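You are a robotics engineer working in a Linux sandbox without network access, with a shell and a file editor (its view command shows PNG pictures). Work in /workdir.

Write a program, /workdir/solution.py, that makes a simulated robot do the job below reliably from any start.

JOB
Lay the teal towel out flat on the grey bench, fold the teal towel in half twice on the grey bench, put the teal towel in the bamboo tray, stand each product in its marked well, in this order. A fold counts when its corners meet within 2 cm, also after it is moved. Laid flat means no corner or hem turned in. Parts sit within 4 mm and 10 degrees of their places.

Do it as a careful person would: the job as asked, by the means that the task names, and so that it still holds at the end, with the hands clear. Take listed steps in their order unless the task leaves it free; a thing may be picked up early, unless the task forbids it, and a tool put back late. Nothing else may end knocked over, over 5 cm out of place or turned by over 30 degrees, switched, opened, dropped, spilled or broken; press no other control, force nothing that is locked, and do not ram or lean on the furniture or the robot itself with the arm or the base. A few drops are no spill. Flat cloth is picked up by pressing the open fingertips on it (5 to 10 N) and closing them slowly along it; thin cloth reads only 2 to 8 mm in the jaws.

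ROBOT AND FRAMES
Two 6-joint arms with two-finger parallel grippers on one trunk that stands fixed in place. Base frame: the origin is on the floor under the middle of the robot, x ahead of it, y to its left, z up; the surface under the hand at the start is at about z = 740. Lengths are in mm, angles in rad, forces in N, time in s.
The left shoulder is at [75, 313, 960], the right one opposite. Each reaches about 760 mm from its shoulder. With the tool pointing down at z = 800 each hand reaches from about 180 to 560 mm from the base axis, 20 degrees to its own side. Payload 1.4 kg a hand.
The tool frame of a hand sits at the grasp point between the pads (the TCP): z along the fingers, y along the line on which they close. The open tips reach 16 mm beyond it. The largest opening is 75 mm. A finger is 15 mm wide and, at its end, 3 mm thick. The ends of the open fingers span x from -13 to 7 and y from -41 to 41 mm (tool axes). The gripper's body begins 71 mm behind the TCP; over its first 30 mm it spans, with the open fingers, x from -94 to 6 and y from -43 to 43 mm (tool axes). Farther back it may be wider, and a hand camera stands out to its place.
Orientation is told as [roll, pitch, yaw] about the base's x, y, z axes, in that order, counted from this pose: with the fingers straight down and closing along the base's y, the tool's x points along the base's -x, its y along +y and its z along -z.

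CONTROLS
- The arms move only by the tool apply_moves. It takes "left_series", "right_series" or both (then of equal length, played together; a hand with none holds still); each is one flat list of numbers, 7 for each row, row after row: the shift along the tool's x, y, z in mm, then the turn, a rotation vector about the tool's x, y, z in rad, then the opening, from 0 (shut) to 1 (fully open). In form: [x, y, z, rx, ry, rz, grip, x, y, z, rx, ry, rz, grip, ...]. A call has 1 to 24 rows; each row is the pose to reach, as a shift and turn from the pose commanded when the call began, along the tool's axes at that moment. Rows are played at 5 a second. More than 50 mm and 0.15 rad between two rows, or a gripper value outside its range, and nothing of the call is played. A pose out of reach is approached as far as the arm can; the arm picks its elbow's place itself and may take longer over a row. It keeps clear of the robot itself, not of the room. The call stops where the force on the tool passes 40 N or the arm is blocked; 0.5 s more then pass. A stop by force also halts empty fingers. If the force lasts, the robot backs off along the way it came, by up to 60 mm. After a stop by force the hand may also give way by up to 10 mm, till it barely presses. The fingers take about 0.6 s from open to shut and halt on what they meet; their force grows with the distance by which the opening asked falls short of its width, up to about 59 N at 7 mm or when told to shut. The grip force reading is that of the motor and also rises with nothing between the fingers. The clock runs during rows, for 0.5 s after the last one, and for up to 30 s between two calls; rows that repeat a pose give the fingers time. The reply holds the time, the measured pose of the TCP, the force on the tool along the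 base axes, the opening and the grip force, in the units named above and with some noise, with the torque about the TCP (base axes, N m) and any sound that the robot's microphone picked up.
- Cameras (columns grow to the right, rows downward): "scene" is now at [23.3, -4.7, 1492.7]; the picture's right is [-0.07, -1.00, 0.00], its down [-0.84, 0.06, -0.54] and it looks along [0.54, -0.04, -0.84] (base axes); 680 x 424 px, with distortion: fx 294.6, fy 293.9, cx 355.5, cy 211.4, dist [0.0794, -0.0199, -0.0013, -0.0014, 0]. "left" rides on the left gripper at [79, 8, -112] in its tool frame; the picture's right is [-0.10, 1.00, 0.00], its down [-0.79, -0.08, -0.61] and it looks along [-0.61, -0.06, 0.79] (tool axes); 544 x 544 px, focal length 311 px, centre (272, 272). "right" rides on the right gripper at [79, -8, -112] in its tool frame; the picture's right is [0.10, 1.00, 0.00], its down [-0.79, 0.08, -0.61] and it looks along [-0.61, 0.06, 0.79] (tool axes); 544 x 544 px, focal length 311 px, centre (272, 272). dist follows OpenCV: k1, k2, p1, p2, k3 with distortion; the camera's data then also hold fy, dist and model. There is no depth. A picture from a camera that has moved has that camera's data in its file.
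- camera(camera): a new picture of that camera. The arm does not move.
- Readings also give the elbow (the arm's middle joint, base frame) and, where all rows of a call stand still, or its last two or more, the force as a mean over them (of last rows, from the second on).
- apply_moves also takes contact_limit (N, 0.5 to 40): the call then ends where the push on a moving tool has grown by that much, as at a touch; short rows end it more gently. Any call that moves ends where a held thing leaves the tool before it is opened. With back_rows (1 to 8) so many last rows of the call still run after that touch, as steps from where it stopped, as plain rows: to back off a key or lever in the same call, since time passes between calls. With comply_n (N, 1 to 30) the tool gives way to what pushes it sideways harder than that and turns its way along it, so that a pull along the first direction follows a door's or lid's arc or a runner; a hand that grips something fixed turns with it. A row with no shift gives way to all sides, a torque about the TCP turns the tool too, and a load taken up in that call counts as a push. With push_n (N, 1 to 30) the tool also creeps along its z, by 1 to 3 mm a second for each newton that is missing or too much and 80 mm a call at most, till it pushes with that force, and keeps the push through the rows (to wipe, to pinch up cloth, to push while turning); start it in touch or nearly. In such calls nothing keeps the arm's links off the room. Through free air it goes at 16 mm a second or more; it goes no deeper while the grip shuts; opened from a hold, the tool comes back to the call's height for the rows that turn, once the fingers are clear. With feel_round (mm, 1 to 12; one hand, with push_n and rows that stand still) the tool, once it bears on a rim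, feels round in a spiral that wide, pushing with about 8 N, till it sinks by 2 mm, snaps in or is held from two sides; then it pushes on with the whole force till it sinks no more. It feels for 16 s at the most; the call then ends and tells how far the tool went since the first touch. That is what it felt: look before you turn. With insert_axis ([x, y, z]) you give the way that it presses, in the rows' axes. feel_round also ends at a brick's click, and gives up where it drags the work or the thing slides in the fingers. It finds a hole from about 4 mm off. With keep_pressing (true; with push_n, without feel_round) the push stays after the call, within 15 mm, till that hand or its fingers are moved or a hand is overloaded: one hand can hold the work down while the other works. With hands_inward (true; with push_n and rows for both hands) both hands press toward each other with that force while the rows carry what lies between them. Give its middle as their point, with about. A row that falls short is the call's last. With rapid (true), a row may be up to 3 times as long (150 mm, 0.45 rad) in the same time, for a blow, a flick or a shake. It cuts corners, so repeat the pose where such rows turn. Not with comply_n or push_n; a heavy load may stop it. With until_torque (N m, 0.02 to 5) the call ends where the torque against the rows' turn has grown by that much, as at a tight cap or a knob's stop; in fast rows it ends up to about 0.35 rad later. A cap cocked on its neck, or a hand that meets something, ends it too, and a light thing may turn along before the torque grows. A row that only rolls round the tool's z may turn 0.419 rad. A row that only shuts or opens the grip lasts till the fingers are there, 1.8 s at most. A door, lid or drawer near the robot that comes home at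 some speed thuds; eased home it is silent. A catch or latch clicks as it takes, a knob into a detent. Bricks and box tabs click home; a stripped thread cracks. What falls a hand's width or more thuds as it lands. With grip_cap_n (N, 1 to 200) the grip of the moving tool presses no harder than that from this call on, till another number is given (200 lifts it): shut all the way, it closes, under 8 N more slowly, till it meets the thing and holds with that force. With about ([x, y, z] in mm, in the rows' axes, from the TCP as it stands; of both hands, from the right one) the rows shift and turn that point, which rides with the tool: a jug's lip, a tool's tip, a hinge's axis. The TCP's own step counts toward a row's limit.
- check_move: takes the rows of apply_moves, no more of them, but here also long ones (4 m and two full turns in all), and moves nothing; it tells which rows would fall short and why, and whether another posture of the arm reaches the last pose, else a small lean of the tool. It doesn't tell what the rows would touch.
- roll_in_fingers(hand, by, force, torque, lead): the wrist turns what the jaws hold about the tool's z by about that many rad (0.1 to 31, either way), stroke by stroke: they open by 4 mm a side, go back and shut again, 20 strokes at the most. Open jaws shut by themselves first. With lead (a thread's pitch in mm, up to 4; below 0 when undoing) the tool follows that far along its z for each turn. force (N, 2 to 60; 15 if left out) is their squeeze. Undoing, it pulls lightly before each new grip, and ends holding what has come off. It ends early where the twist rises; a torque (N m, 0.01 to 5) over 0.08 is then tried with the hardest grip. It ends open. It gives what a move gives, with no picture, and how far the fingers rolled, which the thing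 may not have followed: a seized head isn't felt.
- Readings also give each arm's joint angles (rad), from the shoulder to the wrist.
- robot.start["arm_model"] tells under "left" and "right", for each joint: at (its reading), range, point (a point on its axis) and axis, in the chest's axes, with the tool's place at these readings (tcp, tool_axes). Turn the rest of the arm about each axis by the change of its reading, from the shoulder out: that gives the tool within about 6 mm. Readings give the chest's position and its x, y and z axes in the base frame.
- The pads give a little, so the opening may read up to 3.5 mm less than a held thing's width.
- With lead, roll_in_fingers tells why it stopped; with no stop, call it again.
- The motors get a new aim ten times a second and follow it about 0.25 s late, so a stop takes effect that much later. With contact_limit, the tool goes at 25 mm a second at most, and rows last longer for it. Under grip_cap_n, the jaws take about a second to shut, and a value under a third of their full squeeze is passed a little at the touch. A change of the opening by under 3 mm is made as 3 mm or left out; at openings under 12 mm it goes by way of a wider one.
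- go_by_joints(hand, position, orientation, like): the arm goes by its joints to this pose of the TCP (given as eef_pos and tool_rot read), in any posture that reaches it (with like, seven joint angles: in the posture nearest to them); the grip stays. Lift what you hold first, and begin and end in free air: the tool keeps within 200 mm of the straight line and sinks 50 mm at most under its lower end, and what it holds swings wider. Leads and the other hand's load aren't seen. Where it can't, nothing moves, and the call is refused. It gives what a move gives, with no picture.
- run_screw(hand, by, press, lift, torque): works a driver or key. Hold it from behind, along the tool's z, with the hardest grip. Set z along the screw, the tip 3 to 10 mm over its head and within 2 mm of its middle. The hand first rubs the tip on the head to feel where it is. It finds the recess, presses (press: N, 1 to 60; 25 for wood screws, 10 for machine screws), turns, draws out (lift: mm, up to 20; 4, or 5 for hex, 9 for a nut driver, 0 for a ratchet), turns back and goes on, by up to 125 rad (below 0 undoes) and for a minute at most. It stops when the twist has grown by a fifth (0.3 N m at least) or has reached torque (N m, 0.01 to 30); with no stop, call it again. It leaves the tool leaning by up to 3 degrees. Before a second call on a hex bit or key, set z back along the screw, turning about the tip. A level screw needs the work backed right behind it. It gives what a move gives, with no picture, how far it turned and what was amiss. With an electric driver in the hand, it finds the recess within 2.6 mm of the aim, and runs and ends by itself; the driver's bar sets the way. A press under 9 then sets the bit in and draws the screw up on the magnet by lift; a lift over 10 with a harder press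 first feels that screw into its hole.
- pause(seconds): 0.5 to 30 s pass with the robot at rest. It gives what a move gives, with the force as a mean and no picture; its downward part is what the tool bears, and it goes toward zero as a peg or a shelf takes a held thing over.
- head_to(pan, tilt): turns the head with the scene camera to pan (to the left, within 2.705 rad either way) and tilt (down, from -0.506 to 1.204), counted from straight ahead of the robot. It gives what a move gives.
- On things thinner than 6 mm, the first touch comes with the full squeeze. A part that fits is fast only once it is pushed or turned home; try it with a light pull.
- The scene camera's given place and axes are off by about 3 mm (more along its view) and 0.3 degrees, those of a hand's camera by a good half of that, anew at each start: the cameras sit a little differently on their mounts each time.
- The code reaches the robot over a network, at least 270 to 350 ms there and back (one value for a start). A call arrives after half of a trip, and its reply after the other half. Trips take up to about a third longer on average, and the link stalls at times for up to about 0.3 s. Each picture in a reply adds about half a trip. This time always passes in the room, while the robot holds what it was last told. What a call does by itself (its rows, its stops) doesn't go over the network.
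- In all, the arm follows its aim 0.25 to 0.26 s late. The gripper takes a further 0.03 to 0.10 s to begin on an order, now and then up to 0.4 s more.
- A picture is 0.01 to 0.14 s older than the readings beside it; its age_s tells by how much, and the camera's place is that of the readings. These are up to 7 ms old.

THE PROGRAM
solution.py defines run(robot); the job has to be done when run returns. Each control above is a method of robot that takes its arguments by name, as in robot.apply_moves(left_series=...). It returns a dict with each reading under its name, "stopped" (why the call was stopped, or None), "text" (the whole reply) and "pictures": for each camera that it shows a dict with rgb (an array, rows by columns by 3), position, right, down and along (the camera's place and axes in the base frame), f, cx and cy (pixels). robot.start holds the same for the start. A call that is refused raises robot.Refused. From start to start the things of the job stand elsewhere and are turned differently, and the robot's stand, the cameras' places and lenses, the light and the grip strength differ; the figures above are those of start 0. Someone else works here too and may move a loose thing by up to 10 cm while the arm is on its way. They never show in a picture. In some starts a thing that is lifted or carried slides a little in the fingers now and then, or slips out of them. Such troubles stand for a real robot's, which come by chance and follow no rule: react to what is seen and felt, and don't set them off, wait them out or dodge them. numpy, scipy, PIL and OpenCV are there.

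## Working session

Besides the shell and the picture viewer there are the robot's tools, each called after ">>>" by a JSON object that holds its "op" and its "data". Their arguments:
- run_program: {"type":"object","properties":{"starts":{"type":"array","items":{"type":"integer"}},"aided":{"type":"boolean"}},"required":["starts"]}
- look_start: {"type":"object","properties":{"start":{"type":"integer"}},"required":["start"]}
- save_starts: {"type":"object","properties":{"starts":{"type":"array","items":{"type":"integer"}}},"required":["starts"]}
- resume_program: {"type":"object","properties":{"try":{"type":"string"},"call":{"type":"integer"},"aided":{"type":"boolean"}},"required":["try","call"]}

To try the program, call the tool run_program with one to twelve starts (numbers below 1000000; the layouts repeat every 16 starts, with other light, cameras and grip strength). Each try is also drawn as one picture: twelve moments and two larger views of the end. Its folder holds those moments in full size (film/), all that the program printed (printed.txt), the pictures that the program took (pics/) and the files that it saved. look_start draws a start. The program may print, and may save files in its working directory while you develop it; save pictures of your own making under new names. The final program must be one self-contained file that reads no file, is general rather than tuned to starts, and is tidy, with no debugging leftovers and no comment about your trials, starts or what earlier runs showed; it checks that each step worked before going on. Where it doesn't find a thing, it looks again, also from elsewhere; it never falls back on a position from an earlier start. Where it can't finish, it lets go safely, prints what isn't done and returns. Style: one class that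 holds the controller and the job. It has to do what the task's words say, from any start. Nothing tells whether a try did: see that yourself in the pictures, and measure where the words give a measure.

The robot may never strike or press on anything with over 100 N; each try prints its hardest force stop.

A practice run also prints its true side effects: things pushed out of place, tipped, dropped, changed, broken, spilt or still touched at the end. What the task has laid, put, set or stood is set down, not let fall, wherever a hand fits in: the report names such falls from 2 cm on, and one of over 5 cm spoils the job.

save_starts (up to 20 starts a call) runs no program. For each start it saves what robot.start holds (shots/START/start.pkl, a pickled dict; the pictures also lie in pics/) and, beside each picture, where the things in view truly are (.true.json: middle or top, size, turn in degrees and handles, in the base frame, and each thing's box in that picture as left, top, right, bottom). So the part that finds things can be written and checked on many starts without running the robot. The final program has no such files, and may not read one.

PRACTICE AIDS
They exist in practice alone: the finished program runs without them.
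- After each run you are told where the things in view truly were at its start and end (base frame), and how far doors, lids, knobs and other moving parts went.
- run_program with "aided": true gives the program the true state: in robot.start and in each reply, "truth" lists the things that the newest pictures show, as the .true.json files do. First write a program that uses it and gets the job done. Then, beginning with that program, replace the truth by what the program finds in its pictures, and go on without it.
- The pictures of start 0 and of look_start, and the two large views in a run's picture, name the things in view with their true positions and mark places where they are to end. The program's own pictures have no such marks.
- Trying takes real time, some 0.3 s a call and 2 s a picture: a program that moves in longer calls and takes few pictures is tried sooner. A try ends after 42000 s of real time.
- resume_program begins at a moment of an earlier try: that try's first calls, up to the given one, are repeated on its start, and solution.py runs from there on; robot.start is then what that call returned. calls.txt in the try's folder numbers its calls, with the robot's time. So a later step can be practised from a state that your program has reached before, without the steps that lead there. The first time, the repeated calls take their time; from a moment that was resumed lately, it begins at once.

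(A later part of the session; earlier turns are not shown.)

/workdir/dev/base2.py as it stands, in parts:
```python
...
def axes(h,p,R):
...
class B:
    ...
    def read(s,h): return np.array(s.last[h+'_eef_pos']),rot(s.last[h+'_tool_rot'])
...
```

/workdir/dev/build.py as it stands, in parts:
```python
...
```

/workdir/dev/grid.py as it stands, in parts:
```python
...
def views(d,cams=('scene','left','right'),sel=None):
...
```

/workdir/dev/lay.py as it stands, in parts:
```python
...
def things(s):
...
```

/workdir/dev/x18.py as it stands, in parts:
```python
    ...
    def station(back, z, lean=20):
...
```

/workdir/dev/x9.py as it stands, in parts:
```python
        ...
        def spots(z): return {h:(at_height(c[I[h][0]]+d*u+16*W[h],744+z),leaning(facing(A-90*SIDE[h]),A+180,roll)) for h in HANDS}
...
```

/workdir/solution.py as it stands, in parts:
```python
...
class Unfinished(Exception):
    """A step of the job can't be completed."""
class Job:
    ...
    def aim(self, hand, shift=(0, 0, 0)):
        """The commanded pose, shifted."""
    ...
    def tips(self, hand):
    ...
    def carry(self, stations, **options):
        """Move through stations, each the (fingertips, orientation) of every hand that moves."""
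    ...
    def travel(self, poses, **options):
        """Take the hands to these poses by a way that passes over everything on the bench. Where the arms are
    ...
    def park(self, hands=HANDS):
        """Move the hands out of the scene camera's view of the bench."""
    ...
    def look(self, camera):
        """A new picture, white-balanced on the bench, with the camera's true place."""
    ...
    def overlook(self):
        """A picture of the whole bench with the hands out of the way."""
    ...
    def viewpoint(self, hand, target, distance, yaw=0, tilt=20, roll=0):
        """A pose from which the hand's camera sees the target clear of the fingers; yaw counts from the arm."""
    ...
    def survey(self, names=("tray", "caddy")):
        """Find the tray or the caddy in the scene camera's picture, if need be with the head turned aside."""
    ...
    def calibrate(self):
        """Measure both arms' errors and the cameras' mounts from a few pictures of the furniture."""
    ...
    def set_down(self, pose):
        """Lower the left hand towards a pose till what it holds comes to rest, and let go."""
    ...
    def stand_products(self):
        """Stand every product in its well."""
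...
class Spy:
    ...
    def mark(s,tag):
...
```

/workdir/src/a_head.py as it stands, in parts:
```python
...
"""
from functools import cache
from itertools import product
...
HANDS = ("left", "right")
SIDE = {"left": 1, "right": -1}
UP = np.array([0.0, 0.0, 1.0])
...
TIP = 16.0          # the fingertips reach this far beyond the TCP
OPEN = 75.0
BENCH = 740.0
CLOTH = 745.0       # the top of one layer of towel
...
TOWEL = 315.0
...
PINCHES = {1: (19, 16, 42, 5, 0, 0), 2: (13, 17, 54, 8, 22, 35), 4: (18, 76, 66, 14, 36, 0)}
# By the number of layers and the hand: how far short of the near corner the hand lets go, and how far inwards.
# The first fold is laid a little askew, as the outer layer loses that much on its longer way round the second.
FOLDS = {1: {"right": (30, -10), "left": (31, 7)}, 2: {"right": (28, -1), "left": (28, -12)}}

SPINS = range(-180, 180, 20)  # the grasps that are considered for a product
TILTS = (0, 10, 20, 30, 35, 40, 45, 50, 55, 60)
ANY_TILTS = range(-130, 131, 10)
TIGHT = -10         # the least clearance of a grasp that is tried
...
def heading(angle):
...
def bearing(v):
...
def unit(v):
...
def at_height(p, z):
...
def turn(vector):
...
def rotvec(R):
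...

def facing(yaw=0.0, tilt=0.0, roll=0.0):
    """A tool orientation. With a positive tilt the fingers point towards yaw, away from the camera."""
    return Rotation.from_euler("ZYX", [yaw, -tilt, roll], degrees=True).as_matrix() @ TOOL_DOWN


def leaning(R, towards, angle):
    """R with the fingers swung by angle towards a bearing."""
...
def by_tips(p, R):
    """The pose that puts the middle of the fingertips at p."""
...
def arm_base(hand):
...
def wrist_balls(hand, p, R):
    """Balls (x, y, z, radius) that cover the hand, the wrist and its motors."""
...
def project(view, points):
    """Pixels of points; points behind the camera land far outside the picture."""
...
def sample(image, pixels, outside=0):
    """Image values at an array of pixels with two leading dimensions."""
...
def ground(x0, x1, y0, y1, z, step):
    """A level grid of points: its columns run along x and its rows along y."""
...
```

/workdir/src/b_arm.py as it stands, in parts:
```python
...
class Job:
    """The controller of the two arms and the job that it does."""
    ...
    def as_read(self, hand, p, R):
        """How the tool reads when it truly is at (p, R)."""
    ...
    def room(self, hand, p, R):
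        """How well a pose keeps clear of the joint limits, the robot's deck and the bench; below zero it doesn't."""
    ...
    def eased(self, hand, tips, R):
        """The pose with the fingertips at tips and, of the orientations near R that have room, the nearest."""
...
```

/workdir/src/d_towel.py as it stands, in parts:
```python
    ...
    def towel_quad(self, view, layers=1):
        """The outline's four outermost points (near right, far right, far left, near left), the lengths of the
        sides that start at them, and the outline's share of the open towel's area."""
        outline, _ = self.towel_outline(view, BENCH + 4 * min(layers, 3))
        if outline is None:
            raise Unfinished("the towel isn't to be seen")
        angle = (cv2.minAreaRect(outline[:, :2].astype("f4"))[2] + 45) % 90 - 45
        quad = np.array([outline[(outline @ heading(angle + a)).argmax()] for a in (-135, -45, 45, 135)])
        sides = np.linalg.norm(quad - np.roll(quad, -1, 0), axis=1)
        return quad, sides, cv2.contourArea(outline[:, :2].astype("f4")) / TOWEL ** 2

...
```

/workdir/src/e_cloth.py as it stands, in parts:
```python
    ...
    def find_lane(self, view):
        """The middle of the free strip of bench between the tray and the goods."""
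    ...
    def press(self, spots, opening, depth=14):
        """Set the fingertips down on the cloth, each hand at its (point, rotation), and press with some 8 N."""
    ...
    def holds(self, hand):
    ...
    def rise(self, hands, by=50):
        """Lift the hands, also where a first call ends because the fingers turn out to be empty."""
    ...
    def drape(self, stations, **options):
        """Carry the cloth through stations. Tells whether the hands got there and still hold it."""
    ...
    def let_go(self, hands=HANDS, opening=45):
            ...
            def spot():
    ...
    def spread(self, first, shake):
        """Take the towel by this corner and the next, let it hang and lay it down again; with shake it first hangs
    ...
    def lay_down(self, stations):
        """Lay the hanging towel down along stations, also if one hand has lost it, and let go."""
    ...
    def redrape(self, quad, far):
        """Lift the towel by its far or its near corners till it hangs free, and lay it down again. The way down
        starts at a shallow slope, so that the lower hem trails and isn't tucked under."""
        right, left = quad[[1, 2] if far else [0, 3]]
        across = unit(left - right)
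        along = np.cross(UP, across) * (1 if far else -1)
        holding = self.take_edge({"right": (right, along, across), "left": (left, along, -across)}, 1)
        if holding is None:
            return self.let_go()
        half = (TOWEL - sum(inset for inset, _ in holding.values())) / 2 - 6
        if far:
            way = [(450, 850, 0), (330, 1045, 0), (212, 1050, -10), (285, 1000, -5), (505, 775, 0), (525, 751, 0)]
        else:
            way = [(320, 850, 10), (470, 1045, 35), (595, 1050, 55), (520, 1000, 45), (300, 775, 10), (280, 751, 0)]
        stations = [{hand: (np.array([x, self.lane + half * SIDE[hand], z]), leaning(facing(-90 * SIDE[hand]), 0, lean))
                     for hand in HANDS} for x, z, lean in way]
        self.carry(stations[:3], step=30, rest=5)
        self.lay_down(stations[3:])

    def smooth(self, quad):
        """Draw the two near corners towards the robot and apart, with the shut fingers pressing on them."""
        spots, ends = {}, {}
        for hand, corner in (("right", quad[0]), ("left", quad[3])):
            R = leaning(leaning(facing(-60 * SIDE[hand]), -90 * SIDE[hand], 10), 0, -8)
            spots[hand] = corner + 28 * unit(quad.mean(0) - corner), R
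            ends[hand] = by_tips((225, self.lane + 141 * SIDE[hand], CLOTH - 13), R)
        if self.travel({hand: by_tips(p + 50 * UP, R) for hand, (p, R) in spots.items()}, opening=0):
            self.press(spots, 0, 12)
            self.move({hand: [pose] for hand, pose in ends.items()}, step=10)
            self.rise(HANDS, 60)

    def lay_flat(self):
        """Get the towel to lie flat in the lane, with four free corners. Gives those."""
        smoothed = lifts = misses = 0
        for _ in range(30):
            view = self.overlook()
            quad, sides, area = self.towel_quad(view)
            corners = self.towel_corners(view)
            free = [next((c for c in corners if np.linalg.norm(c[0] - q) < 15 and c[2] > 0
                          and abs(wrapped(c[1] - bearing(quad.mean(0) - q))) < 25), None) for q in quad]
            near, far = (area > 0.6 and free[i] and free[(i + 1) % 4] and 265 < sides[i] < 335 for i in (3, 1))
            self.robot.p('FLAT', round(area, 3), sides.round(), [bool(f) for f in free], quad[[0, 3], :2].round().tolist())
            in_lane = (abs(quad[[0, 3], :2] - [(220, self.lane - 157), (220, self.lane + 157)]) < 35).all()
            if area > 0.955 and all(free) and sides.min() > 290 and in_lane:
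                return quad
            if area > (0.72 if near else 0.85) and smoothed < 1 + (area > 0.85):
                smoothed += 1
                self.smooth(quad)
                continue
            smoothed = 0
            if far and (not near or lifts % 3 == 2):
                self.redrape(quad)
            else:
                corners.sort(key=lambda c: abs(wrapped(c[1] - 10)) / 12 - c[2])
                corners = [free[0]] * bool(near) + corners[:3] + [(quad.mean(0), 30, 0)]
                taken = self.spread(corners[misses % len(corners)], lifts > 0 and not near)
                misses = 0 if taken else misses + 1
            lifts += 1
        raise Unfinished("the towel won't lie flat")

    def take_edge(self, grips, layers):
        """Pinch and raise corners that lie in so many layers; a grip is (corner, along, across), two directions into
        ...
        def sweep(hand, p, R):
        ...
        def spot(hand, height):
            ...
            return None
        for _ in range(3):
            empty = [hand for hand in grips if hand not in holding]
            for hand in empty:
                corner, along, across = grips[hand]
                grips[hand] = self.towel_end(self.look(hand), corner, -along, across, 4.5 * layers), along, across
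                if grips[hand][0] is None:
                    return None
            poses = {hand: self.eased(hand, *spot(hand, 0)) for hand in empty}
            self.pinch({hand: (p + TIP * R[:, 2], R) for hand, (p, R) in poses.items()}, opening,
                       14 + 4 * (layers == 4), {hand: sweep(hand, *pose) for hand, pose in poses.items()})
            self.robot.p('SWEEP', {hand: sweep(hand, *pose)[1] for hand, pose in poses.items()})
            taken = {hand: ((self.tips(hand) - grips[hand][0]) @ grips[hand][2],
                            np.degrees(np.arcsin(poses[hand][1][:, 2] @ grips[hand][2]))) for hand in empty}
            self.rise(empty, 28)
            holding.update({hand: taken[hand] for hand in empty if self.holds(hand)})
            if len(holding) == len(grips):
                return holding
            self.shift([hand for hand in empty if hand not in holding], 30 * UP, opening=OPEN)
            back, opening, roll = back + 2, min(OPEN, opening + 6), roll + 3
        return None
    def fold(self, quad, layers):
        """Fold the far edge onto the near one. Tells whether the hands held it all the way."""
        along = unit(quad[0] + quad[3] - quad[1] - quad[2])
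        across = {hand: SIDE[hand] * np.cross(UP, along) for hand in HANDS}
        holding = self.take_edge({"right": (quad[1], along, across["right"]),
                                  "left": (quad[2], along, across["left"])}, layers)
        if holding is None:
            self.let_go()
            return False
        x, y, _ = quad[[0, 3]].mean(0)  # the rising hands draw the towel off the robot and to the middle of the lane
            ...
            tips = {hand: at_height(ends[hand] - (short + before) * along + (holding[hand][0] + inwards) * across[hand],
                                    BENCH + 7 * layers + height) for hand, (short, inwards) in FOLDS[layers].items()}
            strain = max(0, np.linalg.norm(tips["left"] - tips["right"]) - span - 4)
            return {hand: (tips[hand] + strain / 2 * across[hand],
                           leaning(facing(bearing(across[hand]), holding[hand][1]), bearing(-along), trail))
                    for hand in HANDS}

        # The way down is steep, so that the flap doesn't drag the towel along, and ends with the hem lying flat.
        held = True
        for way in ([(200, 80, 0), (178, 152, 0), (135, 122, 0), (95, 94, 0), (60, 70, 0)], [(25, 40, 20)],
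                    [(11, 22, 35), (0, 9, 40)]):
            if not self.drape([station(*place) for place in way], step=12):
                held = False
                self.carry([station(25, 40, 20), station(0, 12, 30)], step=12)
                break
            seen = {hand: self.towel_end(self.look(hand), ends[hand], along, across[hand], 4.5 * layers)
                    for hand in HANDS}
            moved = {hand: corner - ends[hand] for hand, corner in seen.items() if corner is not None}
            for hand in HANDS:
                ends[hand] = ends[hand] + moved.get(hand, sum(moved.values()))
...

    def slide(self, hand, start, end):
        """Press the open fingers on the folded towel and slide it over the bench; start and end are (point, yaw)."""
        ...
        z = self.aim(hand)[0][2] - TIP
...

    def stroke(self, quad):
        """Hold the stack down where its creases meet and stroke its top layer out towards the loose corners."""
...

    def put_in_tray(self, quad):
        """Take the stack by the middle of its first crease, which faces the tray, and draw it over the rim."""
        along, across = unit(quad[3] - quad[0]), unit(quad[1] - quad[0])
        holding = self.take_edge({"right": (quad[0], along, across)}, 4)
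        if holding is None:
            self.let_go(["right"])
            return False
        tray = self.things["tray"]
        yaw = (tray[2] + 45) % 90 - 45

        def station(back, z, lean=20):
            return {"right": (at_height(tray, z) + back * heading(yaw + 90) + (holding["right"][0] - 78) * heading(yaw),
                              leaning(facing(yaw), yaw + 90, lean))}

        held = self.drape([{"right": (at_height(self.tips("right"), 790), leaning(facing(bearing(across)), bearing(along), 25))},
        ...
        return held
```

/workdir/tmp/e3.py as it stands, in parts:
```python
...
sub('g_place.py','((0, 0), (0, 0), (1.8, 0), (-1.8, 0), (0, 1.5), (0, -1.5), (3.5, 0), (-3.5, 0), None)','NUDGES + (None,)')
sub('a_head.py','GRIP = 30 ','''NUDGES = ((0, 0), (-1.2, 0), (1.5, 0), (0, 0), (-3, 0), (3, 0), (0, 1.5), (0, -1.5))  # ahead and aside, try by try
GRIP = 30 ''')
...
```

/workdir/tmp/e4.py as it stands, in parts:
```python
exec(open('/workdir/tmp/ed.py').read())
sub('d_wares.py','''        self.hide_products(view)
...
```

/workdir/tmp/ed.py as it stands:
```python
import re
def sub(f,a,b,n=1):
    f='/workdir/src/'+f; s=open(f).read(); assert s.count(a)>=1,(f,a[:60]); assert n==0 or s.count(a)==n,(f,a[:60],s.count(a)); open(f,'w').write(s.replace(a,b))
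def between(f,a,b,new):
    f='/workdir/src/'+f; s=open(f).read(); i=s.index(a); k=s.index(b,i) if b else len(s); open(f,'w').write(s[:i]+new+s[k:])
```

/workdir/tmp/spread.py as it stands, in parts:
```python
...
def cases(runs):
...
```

View /workdir/tmp/a.png

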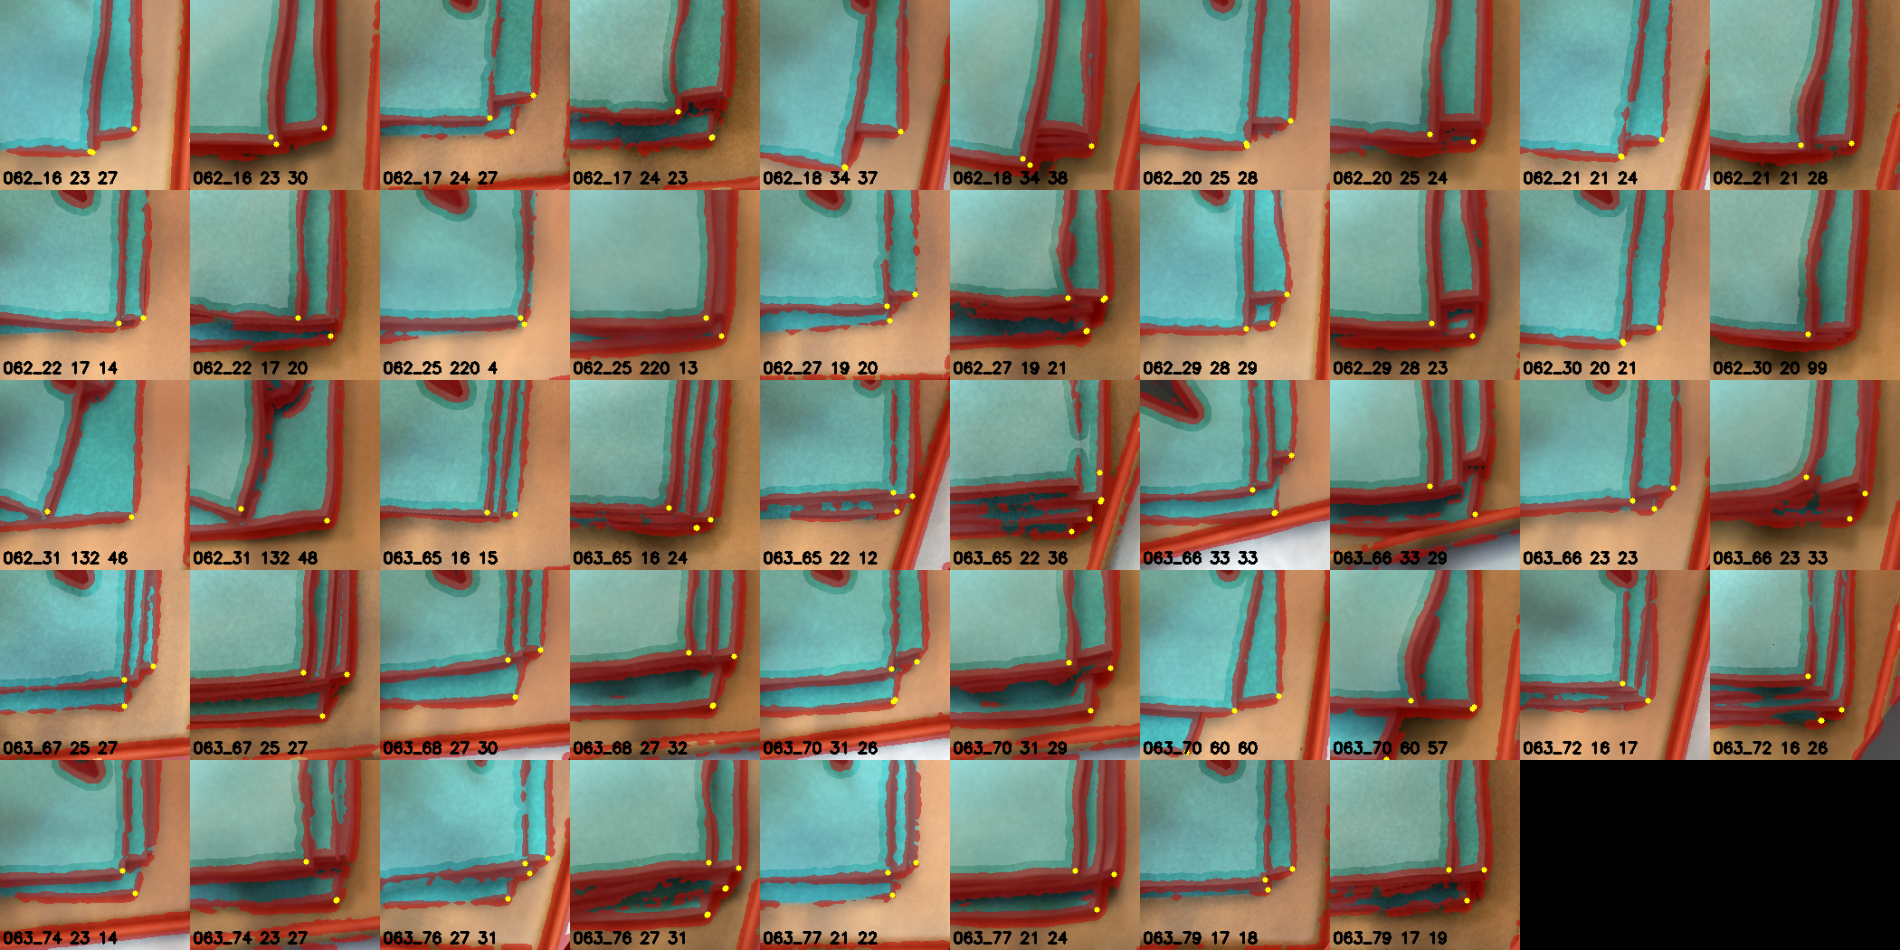

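```bash
cd /workdir && cp -r src src_bak_64 && cat >> src/d_towel.py <<'EOF'

    def corner_spread(self, view, quad, index):
        """How far apart the layers' corners lie at one corner of the folded towel, from a view straight down on it:
        the widest distance among the outline's corners there and the corner of the top layer."""
        grid = ground(-70, 35, -70, 35, 0, 0.5)
        points = quad[index] + grid[..., :2] @ unit(quad[index] - quad[[index - 1, index - 3]])
        log = cv2.GaussianBlur(np.log(sample(view["rgb"], project(view, points)) + 0.03), (0, 0), 1.3)
        red, green, blue = np.moveaxis(log, -1, 0)
        teal = (green - red > 0.12) & (green - blue < 0.4) & (green - blue > -0.25)
        teal = cv2.morphologyEx(teal.astype("u1"), cv2.MORPH_OPEN, np.ones((3, 3)))
        if not teal[:60, :60].any():
            return np.inf
        gx, gy = (cv2.Sobel(green - cv2.GaussianBlur(green, (0, 0), 3), -1, i, 1 - i) for i in (1, 0))
        lines = np.linalg.norm(cv2.GaussianBlur(np.dstack([gx * gx - gy * gy, 2 * gx * gy]), (0, 0), 2), axis=2)
        plain = cv2.distanceTransform(teal & (lines < 9 * np.median(lines[teal > 0])), cv2.DIST_L2, 5) > 8.5
        faces, pieces = (cv2.connectedComponents(mask.astype("u1"))[1] for mask in (plain, teal))
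        top, whole = (grid[labels == np.bincount(labels[:60, :60].ravel(), minlength=2)[1:].argmax() + 1]
                      for labels in (faces, pieces))
        if not len(top):
            return np.inf
        ends = np.array([whole[(whole @ heading(angle)).argmax()] for angle in range(-10, 101, 5)])
        sharp = (np.linalg.norm(ends[4:] - ends[:-4], axis=1) < 3) & (ends[2:-2].min(1) > -60)
        corners = np.r_[ends[2:-2][sharp], [top[(top @ heading(45)).argmax()] + (6, 6, 0)]]
        return np.linalg.norm(corners[:, None] - corners, axis=2).max()
EOF
cat > tmp/spread4.py <<'EOF'
exec(open('/workdir/tmp/spread.py').read().split("if __name__=='__main__':\n    C=")[0])
j=Job.__new__(Job)
for tag in ('tray','f1'):
  out=[]
  for c in cases(['062','063']):
    if c['tag']!=tag or c['v']['axes'][2,2]>-0.9 and 0: continue
    ray=unit(c['q'][c['i']]-c['v']['eye'])
    if ray[2]>-0.95: continue
    q=c['q'].copy(); q[:,2]=751 if tag=='f1' else 762
    d=np.linalg.norm(c['c'][:,None,:2]-c['c'][:,:2],axis=-1).max()
    out.append(f"{d:.0f}>{j.corner_spread(c['v'],q,c['i']):.0f}")
  print(tag,' '.join(out))
EOF
python3 tmp/spread4.py
```

```text
tray 23>28 24>27 34>39 25>29 21>25 17>14 220>4 19>23 28>29 20>23 132>48 16>16 22>12 33>18 23>24 25>28 27>32 31>35 60>60 16>17 23>14 27>33 21>23 17>19
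f1 11>8 18>22
```

```bash
cd /workdir && cat > tmp/spread5.py <<'EOF'
exec(open('/workdir/tmp/spread.py').read().split("if __name__=='__main__':\n    C=")[0])
import inspect,textwrap
src=open('/workdir/src/d_towel.py').read(); src=textwrap.dedent(src[src.index('    def corner_spread'):])
C=cases(['062','063'])
for a,b in [('ends[4:] - ends[:-4], axis=1) < 3','ends[4:] - ends[:-4], axis=1) < %s'%t) for t in (4,6)]+[('ends[4:] - ends[:-4], axis=1) < 3','ends[3:-1] - ends[1:-3], axis=1) < %s'%t) for t in (1,2,4)]:
  exec(src.replace(a,b)); print(b)
  for tag in ('tray','f1'):
    out=[]
    for c in C:
        if c['tag']!=tag: continue
        ray=unit(c['q'][c['i']]-c['v']['eye'])
        if ray[2]>(-0.95 if tag=='tray' else -0.88): continue
        q=c['q'].copy(); q[:,2]=751 if tag=='f1' else 762
        d=np.linalg.norm(c['c'][:,None,:2]-c['c'][:,:2],axis=-1).max()
        out.append(f"{d:.0f}>{corner_spread(None,c['v'],q,c['i']):.0f}")
    print(tag,' '.join(out))
print(np.round([np.degrees(np.arccos(-unit(c['q'][c['i']]-c['v']['eye'])[2])) for c in C if c['tag']=='f1']))
EOF
python3 tmp/spread5.py
```

```text
ends[4:] - ends[:-4], axis=1) < 4
tray 23>28 24>27 34>39 25>29 21>25 17>14 220>4 19>23 28>29 20>23 132>48 16>16 22>12 33>18 23>24 25>28 27>32 31>35 60>60 16>17 23>14 27>33 21>23 17>19
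f1 6>4 10>13 7>4 6>11 4>7 13>16 9>6 11>17 6>3 7>13 10>4 16>19 10>9 13>19 3>6 10>19 9>13 4>10 5>3 14>19 57>30 84>39 10>3 12>23 9>5 14>19 23>26 13>20 5>4 7>10 11>11 17>21 10>10 14>18 11>8 18>22 10>2 14>20 14>9 19>28 16>21 12>19 8>7 15>20 12>16 13>58 4>2 9>22 9>3 16>22
ends[4:] - ends[:-4], axis=1) < 6
tray 23>28 24>27 34>39 25>29 21>25 17>14 220>4 19>23 28>29 20>23 132>48 16>16 22>12 33>18 23>24 25>28 27>32 31>35 60>60 16>17 23>14 27>33 21>23 17>19
f1 6>4 10>13 7>4 6>11 4>7 13>16 9>6 11>17 6>3 7>13 10>4 16>19 10>9 13>19 3>6 10>19 9>13 4>10 5>3 14>19 57>30 84>39 10>8 12>23 9>5 14>19 23>26 13>20 5>4 7>10 11>11 17>21 10>10 14>18 11>8 18>22 10>2 14>20 14>9 19>28 16>21 12>19 8>7 15>20 12>16 13>58 4>2 9>22 9>3 16>22
ends[3:-1] - ends[1:-3], axis=1) < 1
tray 23>28 24>27 34>39 25>29 21>25 17>14 220>4 19>23 28>29 20>23 132>48 16>16 22>24 33>18 23>24 25>28 27>32 31>35 60>60 16>17 23>14 27>33 21>23 17>19
f1 6>4 10>16 7>4 6>11 4>7 13>16 9>6 11>17 6>3 7>14 10>4 16>19 10>9 13>19 3>6 10>19 9>13 4>10 5>3 14>19 57>30 84>39 10>8 12>23 9>5 14>19 23>26 13>20 5>4 7>10 11>11 17>21 10>10 14>18 11>8 18>22 10>2 14>20 14>9 19>29 16>21 12>19 8>7 15>23 12>16 13>58 4>2 9>22 9>3 16>22
ends[3:-1] - ends[1:-3], axis=1) < 2
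tray 23>28 24>27 34>39 25>29 21>25 17>14 220>4 19>23 28>29 20>23 132>48 16>16 22>24 33>18 23>24 25>28 27>32 31>35 60>60 16>17 23>14 27>33 21>23 17>19
f1 6>4 10>16 7>4 6>11 4>7 13>16 9>6 11>17 6>3 7>14 10>4 16>19 10>9 13>19 3>6 10>19 9>13 4>10 5>4 14>19 57>30 84>39 10>8 12>23 9>5 14>19 23>26 13>20 5>4 7>10 11>11 17>21 10>10 14>18 11>8 18>22 10>2 14>20 14>10 19>29 16>21 12>19 8>7 15>23 12>16 13>58 4>2 9>22 9>3 16>22
ends[3:-1] - ends[1:-3], axis=1) < 4
tray 23>29 24>28 34>41 25>29 21>25 17>14 220>15 19>23 28>29 20>23 132>48 16>16 22>24 33>36 23>24 25>28 27>32 31>35 60>60 16>17 23>24 27>33 21>23 17>21
f1 6>4 10>17 7>4 6>13 4>7 13>16 9>6 11>17 6>3 7>14 10>4 16>19 10>9 13>19 3>6 10>19 9>13 4>10 5>4 14>19 57>30 84>39 10>8 12>23 9>5 14>21 23>26 13>22 5>4 7>10 11>12 17>21 10>10 14>18 11>8 18>22 10>2 14>20 14>10 19>29 16>21 12>19 8>7 15>23 12>16 13>58 4>2 9>22 9>3 16>22
[23. 22. 46. 46. 22. 22. 46. 46. 22. 22. 46. 46. 22. 22. 45. 46. 23. 22. 47. 46. 22. 22. 46. 47. 23. 22. 46. 46. 21. 21. 45. 45. 22. 22. 46. 46. 23. 22. 46. 46. 22. 23. 46. 46. 22. 23. 22. 22. 23.
 22. 23. 22. 22. 22. 22. 22. 18. 17. 22. 23. 22. 23. 22. 23. 21. 23. 18. 19. 22. 23. 20. 23.]
```

```bash
cd /workdir && cat > tmp/e1.py <<'EOF'
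exec(open('/workdir/tmp/ed.py').read())
sub('d_towel.py','ground(-70, 35, -70, 35, 0, 0.5)','ground(-100, 35, -100, 35, 0, 0.5)')
sub('d_towel.py','''for angle in range(-10, 101, 5)])
        sharp = (np.linalg.norm(ends[4:] - ends[:-4], axis=1) < 3) & (ends[2:-2].min(1) > -60)
        corners = np.r_[ends[2:-2][sharp],''','''for angle in range(-5, 96, 5)])
        sharp = (np.linalg.norm(ends[2:] - ends[:-2], axis=1) < 4) & (ends[1:-1].min(1) > -50)
        corners = np.r_[ends[1:-1][sharp],''')
EOF
python3 tmp/e1.py; sed -i 's/if ray\[2\]>-0.95: continue/if ray[2]>(-0.95 if tag=="tray" else -0.88): continue/' tmp/spread4.py; python3 tmp/spread4.py
cat > tmp/st.py <<'EOF'
exec(open('/workdir/dev/grid.py').read().split("if __name__")[0])
for d in ('064_start80','064_start83','064_start87','064_start92'):
  j,V=views('/workdir/runs/'+d,('scene',)); j.errors=pickle.loads(V[-1]['state'])[0]
  for lane in (-110,-50,68):
    out=[]
    for name,layers,x,half,al,dy in (('near',1,235,150,1,0),('near',1,260,140,1,0),('far',1,530,155,-1,0),('f2',2,503,77,-1,-60)):
        back,ac,op,roll,more,lt=PINCHES[layers]; spots={}
        for h in HANDS:
            along=np.array([al,0,0.]); across=np.array([0,-SIDE[h],0.]); p=at_height(np.array([x,lane+dy+half*SIDE[h],0])+back*along+ac*across,BENCH+4.5*layers)
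            for tilt in range(lt,41,5):
                R=leaning(facing(bearing(across),tilt),bearing(along),roll)
                if j.room(h,*by_tips(p,R))>3: break
            spots[h]=p,R
        e={h:j.eased(h,*spots[h]) for h in HANDS}; s=j.station(spots)
        def dist(P):
            a,b=(wrist_balls(h,*j.as_read(h,*P[h])) for h in HANDS); return (np.linalg.norm(a[:,None,:3]-b[:,:3],axis=2)-a[:,3:]-b[:,3]).min()
        out.append(f"{name} {dist(e):.0f}>{dist(s):.0f} lean {[round(np.degrees(np.linalg.norm(rotvec(e[h][1].T@s[h][1])))) for h in HANDS]}")
    print(d,lane,' | '.join(out))
EOF
python3 tmp/st.py
```

```text
tray 23>29 24>28 34>41 25>29 21>25 17>14 220>122 19>23 28>29 20>23 132>48 16>17 22>24 33>36 23>24 25>28 27>32 31>35 60>60 16>17 23>24 27>33 21>23 17>21
f1 6>4 10>17 7>3 6>13 4>7 13>17 9>6 11>17 6>3 7>14 10>4 16>19 10>9 13>20 3>6 10>19 9>13 4>10 5>4 14>19 57>30 84>40 10>8 12>23 9>5 14>21 23>26 13>22 5>4 7>10 11>12 17>21 10>10 14>18 11>8 18>22 10>2 14>20 14>10 19>29 16>21 12>19 8>7 15>23 12>17 13>58 4>2 9>17 9>3 16>22
064_start80 -110 near -0>36 lean [5, 5] | near -17>55 lean [10, 10] | far 120>120 lean [0, 0] | f2 61>61 lean [0, 0]
064_start80 -50 near -14>60 lean [10, 10] | near -30>43 lean [10, 10] | far 99>99 lean [0, 0] | f2 50>50 lean [0, 0]
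064_start80 68 near -9>65 lean [10, 10] | near -25>48 lean [10, 10] | far 99>99 lean [0, 0] | f2 52>52 lean [0, 0]
064_start83 -110 near 10>47 lean [5, 5] | near -8>66 lean [10, 10] | far 102>102 lean [0, 0] | f2 58>58 lean [0, 0]
064_start83 -50 near -2>72 lean [10, 10] | near -19>55 lean [10, 10] | far 78>78 lean [0, 0] | f2 45>45 lean [0, 0]
064_start83 68 near -1>35 lean [5, 5] | near -19>55 lean [10, 10] | far 89>89 lean [0, 0] | f2 46>46 lean [0, 0]
064_start87 -110 near -7>65 lean [10, 10] | near -23>48 lean [10, 10] | far 132>132 lean [0, 0] | f2 76>76 lean [0, 0]
064_start87 -50 near -20>53 lean [10, 10] | near -35>37 lean [10, 10] | far 102>102 lean [0, 0] | f2 66>66 lean [0, 0]
064_start87 68 near -10>64 lean [10, 10] | near -24>48 lean [10, 10] | far 105>105 lean [0, 0] | f2 56>56 lean [0, 0]
064_start92 -110 near 0>37 lean [5, 5] | near -16>57 lean [10, 10] | far 124>124 lean [0, 0] | f2 79>79 lean [0, 0]
064_start92 -50 near -12>62 lean [10, 10] | near -28>46 lean [10, 10] | far 102>102 lean [0, 0] | f2 57>57 lean [0, 0]
064_start92 68 near -5>69 lean [10, 10] | near -21>53 lean [10, 10] | far 104>104 lean [0, 0] | f2 57>57 lean [0, 0]
```

```bash
cd /workdir && python3 - <<'EOF'
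import glob,re,numpy as np
np.set_printoptions(suppress=True,linewidth=200,precision=2)
D={}
for f in sorted(glob.glob('runs/06[23]_*/out.txt')):
    for l in open(f):
        m=re.match(r'TW (\w+) (\[\[.*?\]\]) \[(.*?)\] ([\d.]+) (.*)',l)
        if m:
            q=np.array(eval(m[2])); L=np.array(m[3].split(),float); c=np.array(eval(m[5]))
            D.setdefault(m[1],[]).append((f[5:16],L,float(m[4]),np.linalg.norm(c[:,None,:2]-c[:,:2],axis=-1).max(),q))
for t,v in D.items():
    print(t); L=np.array([x[1] for x in v]); a=np.array([x[2] for x in v]); e=np.array([x[3] for x in v])
    g=e<36 if t in('f2','stroked','slid','tray') else np.ones(len(v),bool)
    print(' min',L[g].min(0),a[g].min().round(3),'med',np.median(L[g],0),np.median(a[g]).round(3),'max',L[g].max(0),a[g].max().round(3))
    for x in v:
        if t in('f2','stroked','slid','tray') and x[3]>=36: print('   bad',x[0],x[1],round(x[2],3),round(x[3]))
print([ (x[4].mean(0)[:2].round().tolist(), round(np.degrees(np.arctan2(*(x[4][1]+x[4][2]-x[4][0]-x[4][3])[1::-1])))) for x in D['turned']])
EOF
grep -h "^lane" runs/06[23]*/out.txt | tr '\n' ' '
```

```text
smooth
 min [294. 300. 301. 293.] 0.957 med [306. 308. 310. 303.] 0.979 max [311. 312. 314. 313.] 0.998
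f1
 min [143. 310. 142. 303.] 0.486 med [149. 316. 153. 313.] 0.505 max [155. 318. 158. 326.] 0.518
turned
 min [250. 137. 282. 146.] 0.444 med [304. 151. 303. 151.] 0.481 max [313. 157. 313. 157.] 0.495
f2
 min [136. 145. 155. 148.] 0.245 med [149. 150. 161. 151.] 0.256 max [155. 155. 166. 155.] 0.267
   bad 062_start25 [187. 117. 185. 151.] 0.291 220
   bad 062_start31 [141. 148. 155. 156.] 0.259 134
   bad 063_start77 [274. 149. 306. 153.] 0.467 313
stroked
 min [140. 141. 152. 146.] 0.242 med [148.  146.  160.  149.5] 0.25 max [154. 152. 178. 155.] 0.259
   bad 062_start25 [185. 116. 183. 151.] 0.286 228
   bad 062_start31 [142. 150. 157. 156.] 0.258 135
tray
 min [117. 146. 145. 143.] 0.243 med [128. 154. 152. 165.] 0.258 max [139. 168. 160. 191.] 0.285
   bad 062_start25 [143. 149. 174. 152.] 0.292 220
   bad 062_start31 [136. 144. 159. 147.] 0.247 132
   bad 063_start70 [141. 154. 177. 155.] 0.295 60
slid
 min [144. 140. 151. 147.] 0.245 med [148. 145. 160. 150.] 0.25 max [153. 151. 179. 159.] 0.263
[([351.0, -52.0], 5), ([348.0, -43.0], 3), ([355.0, -32.0], 10), ([352.0, -60.0], 5), ([352.0, -66.0], 5), ([357.0, -60.0], 11), ([364.0, -128.0], 5), ([355.0, -79.0], 14), ([343.0, 76.0], 7), ([350.0, -58.0], 8), ([346.0, -65.0], 26), ([354.0, -80.0], 4), ([353.0, -82.0], 5), ([364.0, -67.0], 4), ([363.0, -81.0], 8), ([369.0, -169.0], 15), ([352.0, -101.0], 4), ([362.0, -94.0], 10), ([364.0, -109.0], 4), ([348.0, -100.0], 3), ([356.0, -102.0], 3), ([358.0, -130.0], 8), ([361.0, 16.0], 8), ([366.0, 9.0], 13), ([350.0, -95.0], 10)]
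lane -60.0 lane -40.354258345708445 lane -35.58568604118932 lane -107.062772479047 lane -60.0 lane -60.0 lane -59.55045804173574 lane -124.02199728148386 lane -72.578220869561 lane 68.25424495691627 lane -60.0 lane -60.0 lane -60.0 lane -39.33956919866134 lane -33.63677107609672 lane -106.73436842804261 lane -60.0 lane -58.3018772690651 lane -60.0 lane -123.1121286467845 lane -60.0 lane -81.0 lane 67.20611484331616 lane -60.0 
```

```bash
cd /workdir && cat > tmp/e2.py <<'EOF'
exec(open('/workdir/tmp/ed.py').read())
between('a_head.py','# By the number of layers and the hand: how far','\nSPINS','''# By the number of layers and the hand: how far short of the near corner the hand lets go, and how far inwards.
# The first fold is laid a little askew, as the outer layer loses that much on its longer way round the second,
# and a little over, as the lowest layer falls behind when the stack is drawn into the tray.
FOLDS = {1: {"right": (17, -9), "left": (30, 6)}, 2: {"right": (25, -1), "left": (25, -14)}}
NEAT = 22.5         # corners that meet within 2 cm look at most this far apart, with the cloth's thickness
ATTEMPTS = 5
''')
between('e_cloth.py','            if far and (not near or lifts % 3 == 2):','            else:\n                corners.sort','''            if (near or far) and lifts % 4 < 3:
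                self.redrape(quad, far and (not near or lifts % 2 == 1))
''')
sub('e_cloth.py','''            near, far = (area > 0.6 and free[i] and free[(i + 1) % 4] and 265 < sides[i] < 335 for i in (3, 1))''',
'''            near, far = (bool(area > least and free[i] and free[i - 3] and 265 < sides[i] < 335)
                         for i, least in ((3, 0.45), (1, 0.6)))''')
sub('e_cloth.py','corners = [free[0]] * bool(near) + corners[:3]','corners = [free[0]] * near + corners[:3]')
sub('e_cloth.py','''            poses = {hand: self.eased(hand, *spot(hand, 0)) for hand in empty}
''','''            poses = self.station({hand: spot(hand, 0) for hand in grips})
            poses = {hand: poses[hand] for hand in empty}
''')
sub('e_cloth.py','''            self.robot.p('SWEEP', {hand: sweep(hand, *pose)[1] for hand, pose in poses.items()})
''','')
sub('e_cloth.py','''        """Fold the far edge onto the near one. Tells whether the hands held it all the way."""''','''        """Fold the far edge onto the near one."""''')
sub('e_cloth.py','''        if holding is None:
            self.let_go()
            return False
        x, y, _''','''        if holding is None:
            return self.let_go()
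        x, y, _''')
sub('e_cloth.py','''        held = True
        for way''','''        for way''')
sub('e_cloth.py','''                held = False
''','')
sub('e_cloth.py','''step=10)
        return held
''','''step=10)
''')
between('e_cloth.py','    def slide(','    def stroke(','''    def slide(self, middle, goal, angle):
        """Press the open fingers on the middle of the folded towel, turn it by an angle and slide it to a goal. The
        hand goes a little beyond both, as the arm and the cloth give."""
        way = at_height(goal, 0) - at_height(middle, 0)
        way, angle = way + unit(way) * min(12, np.linalg.norm(way)), angle + np.clip(angle / 2, -13, 13)
        R = facing(35 - angle / 2)
        if self.travel(self.station({"right": (middle + 45 * UP, R)}), opening=OPEN):
            self.press({"right": (middle, R)}, OPEN, 9)
            start = at_height(middle, self.aim("right")[0][2] - TIP)
            self.carry([{"right": (start + share ** 2 * way, turn(np.radians(share * angle) * UP) @ R)}
                        for share in (0.25, 0.5, 0.75, 1)], step=12)
            self.rise(["right"], 60)

''')
between('e_cloth.py','    def put_in_tray(',None,'''    def put_in_tray(self, quad):
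        """Take the stack by the middle of its first crease, which faces the tray, and draw it over the rim."""
        along, across = unit(quad[3] - quad[0]), unit(quad[1] - quad[0])
        holding = self.take_edge({"right": (quad[0], along, across)}, 4)
        if holding:
            tray = self.things["tray"]
            yaw = squared(tray[2])
            middle = at_height(tray, 0) + (holding["right"][0] - TOWEL / 4) * heading(yaw)
            way = [(at_height(self.tips("right"), 790), leaning(facing(bearing(across)), bearing(along), 25))]
            way += [(middle + back * heading(yaw + 90) + z * UP, leaning(facing(yaw), yaw + 90, lean))
                    for back, z, lean in ((110, 815, 20), (-25, 805, 20), (-45, 765, 28))]
            self.drape([{"right": spot} for spot in way], step=12)
        self.let_go(["right"], 55)
''')
sub('a_head.py','''def facing(''','''def squared(angle):
    """The angle from the nearest of the base's axes."""
    return (angle + 45) % 90 - 45


def facing(''')
sub('d_towel.py','''angle = (cv2.minAreaRect(outline[:, :2].astype("f4"))[2] + 45) % 90 - 45''','''angle = squared(cv2.minAreaRect(outline[:, :2].astype("f4"))[2])''')
open('/workdir/src/h_job.py','w').write('''
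    # -------------------------------------------------------------- the job

    def folded(self, view, layers):
        """The towel's corners, if its outline is that of a towel that lies in so many layers; else None."""
        quad, sides, area = self.towel_quad(view, layers)
        self.robot.tw(layers, quad, sides, area)
        wanted, slack = ((152, 152, 305, 305), 25) if layers == 2 else ((153,) * 4, 42)
        return quad if 0.88 < area * layers < 1.16 and abs(np.sort(sides) - wanted).max() < slack else None

    def corner_gap(self, quad, index, height):
        """Look straight down on a corner of the folded towel, and tell how far apart its layers' corners lie."""
        quad = quad * (1, 1, 0) + height * UP
        yaw = -bearing(quad[index] - arm_base("right"))
        self.travel({"right": self.viewpoint("right", quad[index], 180, yaw, -10)}, opening=OPEN)
        gap = self.corner_spread(self.look("right"), quad, index)
        self.robot.gap(index, height, gap)
        return gap

    def fold_twice(self, quad):
        """Fold the flat towel, turn the strip so that it points ahead, and fold it again, while all goes well."""
        self.fold(quad, 1)
        strip = self.folded(self.overlook(), 2)
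        if strip is None or any(self.corner_gap(strip, index, BENCH + 11) > 27 for index in (3, 0)):
            return
        goal = np.array([348, self.lane - 55, strip[0, 2]])
        for tries in range(5):
            ahead = strip[1] + strip[2] - strip[0] - strip[3]
            angle = -bearing(ahead) - 90 * (np.linalg.norm(ahead) < 1.5 * TOWEL)
            if abs(angle) > 8 + 3 * tries or np.linalg.norm(strip.mean(0) - goal) > 20 + 3 * tries:
                self.slide(strip.mean(0) + UP, goal, angle)
            else:
                self.fold(strip, 2)
            strip = self.folded(self.overlook(), 2)
            if strip is None:
                return

    def stow(self, strict):
        """Tidy the twice folded towel and put it in the tray. Gives how far apart its corners lie there, or None if
        it didn't get there. If strict, it stays on the bench unless its corners meet."""
        strokes = slides = 0
        for _ in range(7):
            stack = self.folded(self.survey(["tray"]), 4)
            if stack is None:
                return None
            x, y, yaw = self.things["tray"]
            if np.linalg.norm(stack.mean(0)[:2] - (x, y)) < 45:
                return self.corner_gap(stack, 3, BENCH + 22)
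            gap = self.corner_gap(stack, 3, BENCH + 17)
            middle, yaw = at_height(stack.mean(0), BENCH + 17), squared(yaw)
            goal = np.array([np.clip(x - (self.lane - y) * np.tan(np.radians(yaw)), 330, 430), self.lane, middle[2]])
            angle = 0.7 * yaw - bearing(stack[1] + stack[2] - stack[0] - stack[3])
            if 18 < gap < 45 and strokes < 2 and not slides:
                strokes += 1
                self.stroke(stack)
            elif gap > NEAT + 2 and strict or abs(middle[1] - self.lane) > 130:
                return None
            elif (abs(angle) > 10 or np.linalg.norm(middle - goal) > 25) and slides < 2:
                slides += 1
                self.slide(middle, goal, angle)
            else:
                self.put_in_tray(stack)
        return None

    def do_towel(self):
        """Lay the towel flat, fold it twice and put it in the tray; where that goes wrong, open it and begin anew.
        Tells whether its corners meet."""
        for attempt in range(1, ATTEMPTS + 1):
            self.lane = self.find_lane(self.survey(["tray"]))
            self.fold_twice(self.lay_flat())
            gap = self.stow(attempt < ATTEMPTS)
            if gap is not None and (gap <= NEAT or attempt == ATTEMPTS):
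                return gap <= NEAT
            self.robot.again()
            stack = self.folded(self.overlook(), 4)
            if stack is not None and attempt < ATTEMPTS:
                self.spread((at_height(stack[3], BENCH + 17), bearing(stack.mean(0) - stack[3]), 0), True)
        raise Unfinished("the towel isn't folded and in the tray")

    def stop_safely(self):
        """Set down what the hands hold, and take them away."""
        if self.taken_at is not None:
            self.set_down(self.taken_at)
        holding = [hand for hand in HANDS if self.holds(hand)]
        if holding:
            self.lay_down([{hand: (at_height(self.tips(hand), CLOTH + 10), self.aim(hand)[1]) for hand in holding}] * 2)
        self.park()

    def run(self):
        left_to_do = ["fold the towel and put it in the tray", "stand the products in their wells"]
        try:
            self.calibrate()
            neat = self.do_towel()
            left_to_do[:1] = [] if neat else ["make the towel's corners meet within 2 cm"]
            self.stand_products()
            left_to_do.pop()
            self.park()
        except (Unfinished, self.robot.Refused) as trouble:
            print("Stopped:", trouble)
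            with suppress(self.robot.Refused):
                self.stop_safely()
        print("Not done: " + "; ".join(left_to_do) if left_to_do else "Done.")
''')
sub('a_head.py','from functools import cache','from contextlib import suppress\nfrom functools import cache')
EOF
python3 tmp/e2.py && cat > dev/x19.py <<'EOF'
ORD={}
def fmt(x): return str(np.round(x).astype(int).tolist()).replace(' ','')
def towel_hooks(j,s,limit):
    def corners(): return np.array(s.truth['teal towel']['own_corners'])
    def tw(layers,q,L,a): s.p('TW',layers,q.round().tolist(),L.round(),round(a,3),corners().tolist()); ORD['q']=q; s.mark('tw%d'%s.n)
    def gap(i,h,g):
        c=corners(); s.p('PEEK',{11:'f1',17:'f2',22:'tray'}[int(h-BENCH)],'right',s.n,g)
        if h==BENCH+11:
            if i==3:
                r=np.argsort(c[:,1]); R=sorted(r[:2],key=lambda i:c[i,2]); Lf=sorted(r[2:],key=lambda i:c[i,2]); ORD['o']=[R[0],R[1],Lf[1],Lf[0]]
                A,B,C,D=c[ORD['o']]; u=unit(at_height(A+B-C-D,0)); F=np.array([u,np.cross(u,UP)]).T
                print('f1',fmt([(B-A)@F,(C-D)@F*[-1,1]]),end='')
            print(' m%.0f'%g,end='' if i==3 else '|')
        else:
            A,B,C,D=c[ORD['o']]; q=ORD['q']; yaw=bearing(q[1]+q[2]-q[0]-q[3]); F=np.array([-heading(yaw),heading(yaw+90)]).T
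            x=fmt(np.array([B-A,C-A,D-A])@F); d=np.linalg.norm(c[:,None,:2]-c[:,:2],axis=-1).max()
            if h==BENCH+22 or not np.allclose(np.array([B-A,C-A,D-A]),ORD.get('last',0),atol=2.5): print('TRAY' if h==BENCH+22 else '',x,'%.0f m%.0f'%(d,g),end='|')
            ORD['last']=np.array([B-A,C-A,D-A])
    def again():
        print('AGAIN',int(j.reading['clock']),end=' '); s.mark('again')
        if j.reading['clock']>limit-250: raise RuntimeError('long')
    over=j.lay_flat
    s.__dict__.update(tw=tw,gap=gap,again=again)
    p=s.p
    def guard(*a):
        p(*a)
        if a[0]=='FLAT':
            print('%d'%(100*a[1]),end=' ')
            if j.reading['clock']>limit-120: raise RuntimeError('long')
    s.p=guard
def main(j,s):
    towel_hooks(j,s,640)
    j.calibrate(); s.mark('cal'); print(j.do_towel(),int(j.reading['clock']))
EOF
python3 dev/build.py x19 && sed -n '/def lay_flat/,/def take_edge/p' solution.py && python3 -m pyflakes solution.py 2>&1 | head
```

```text
    def lay_flat(self):
        """Get the towel to lie flat in the lane, with four free corners. Gives those."""
        smoothed = lifts = misses = 0
        for _ in range(30):
            view = self.overlook()
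            quad, sides, area = self.towel_quad(view)
            corners = self.towel_corners(view)
            free = [next((c for c in corners if np.linalg.norm(c[0] - q) < 15 and c[2] > 0
                          and abs(wrapped(c[1] - bearing(quad.mean(0) - q))) < 25), None) for q in quad]
            near, far = (bool(area > least and free[i] and free[i - 3] and 265 < sides[i] < 335)
                         for i, least in ((3, 0.45), (1, 0.6)))
            self.robot.p('FLAT', round(area, 3), sides.round(), [bool(f) for f in free], quad[[0, 3], :2].round().tolist())
            in_lane = (abs(quad[[0, 3], :2] - [(220, self.lane - 157), (220, self.lane + 157)]) < 35).all()
            if area > 0.955 and all(free) and sides.min() > 290 and in_lane:
                return quad
            if area > (0.72 if near else 0.85) and smoothed < 1 + (area > 0.85):
                smoothed += 1
                self.smooth(quad)
                continue
            smoothed = 0
            if (near or far) and lifts % 4 < 3:
                self.redrape(quad, far and (not near or lifts % 2 == 1))
            else:
                corners.sort(key=lambda c: abs(wrapped(c[1] - 10)) / 12 - c[2])
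                corners = [free[0]] * near + corners[:3] + [(quad.mean(0), 30, 0)]
                taken = self.spread(corners[misses % len(corners)], lifts > 0 and not near)
                misses = 0 if taken else misses + 1
            lifts += 1
        raise Unfinished("the towel won't lie flat")

    def take_edge(self, grips, layers):
python3.13: No module named pyflakes
```

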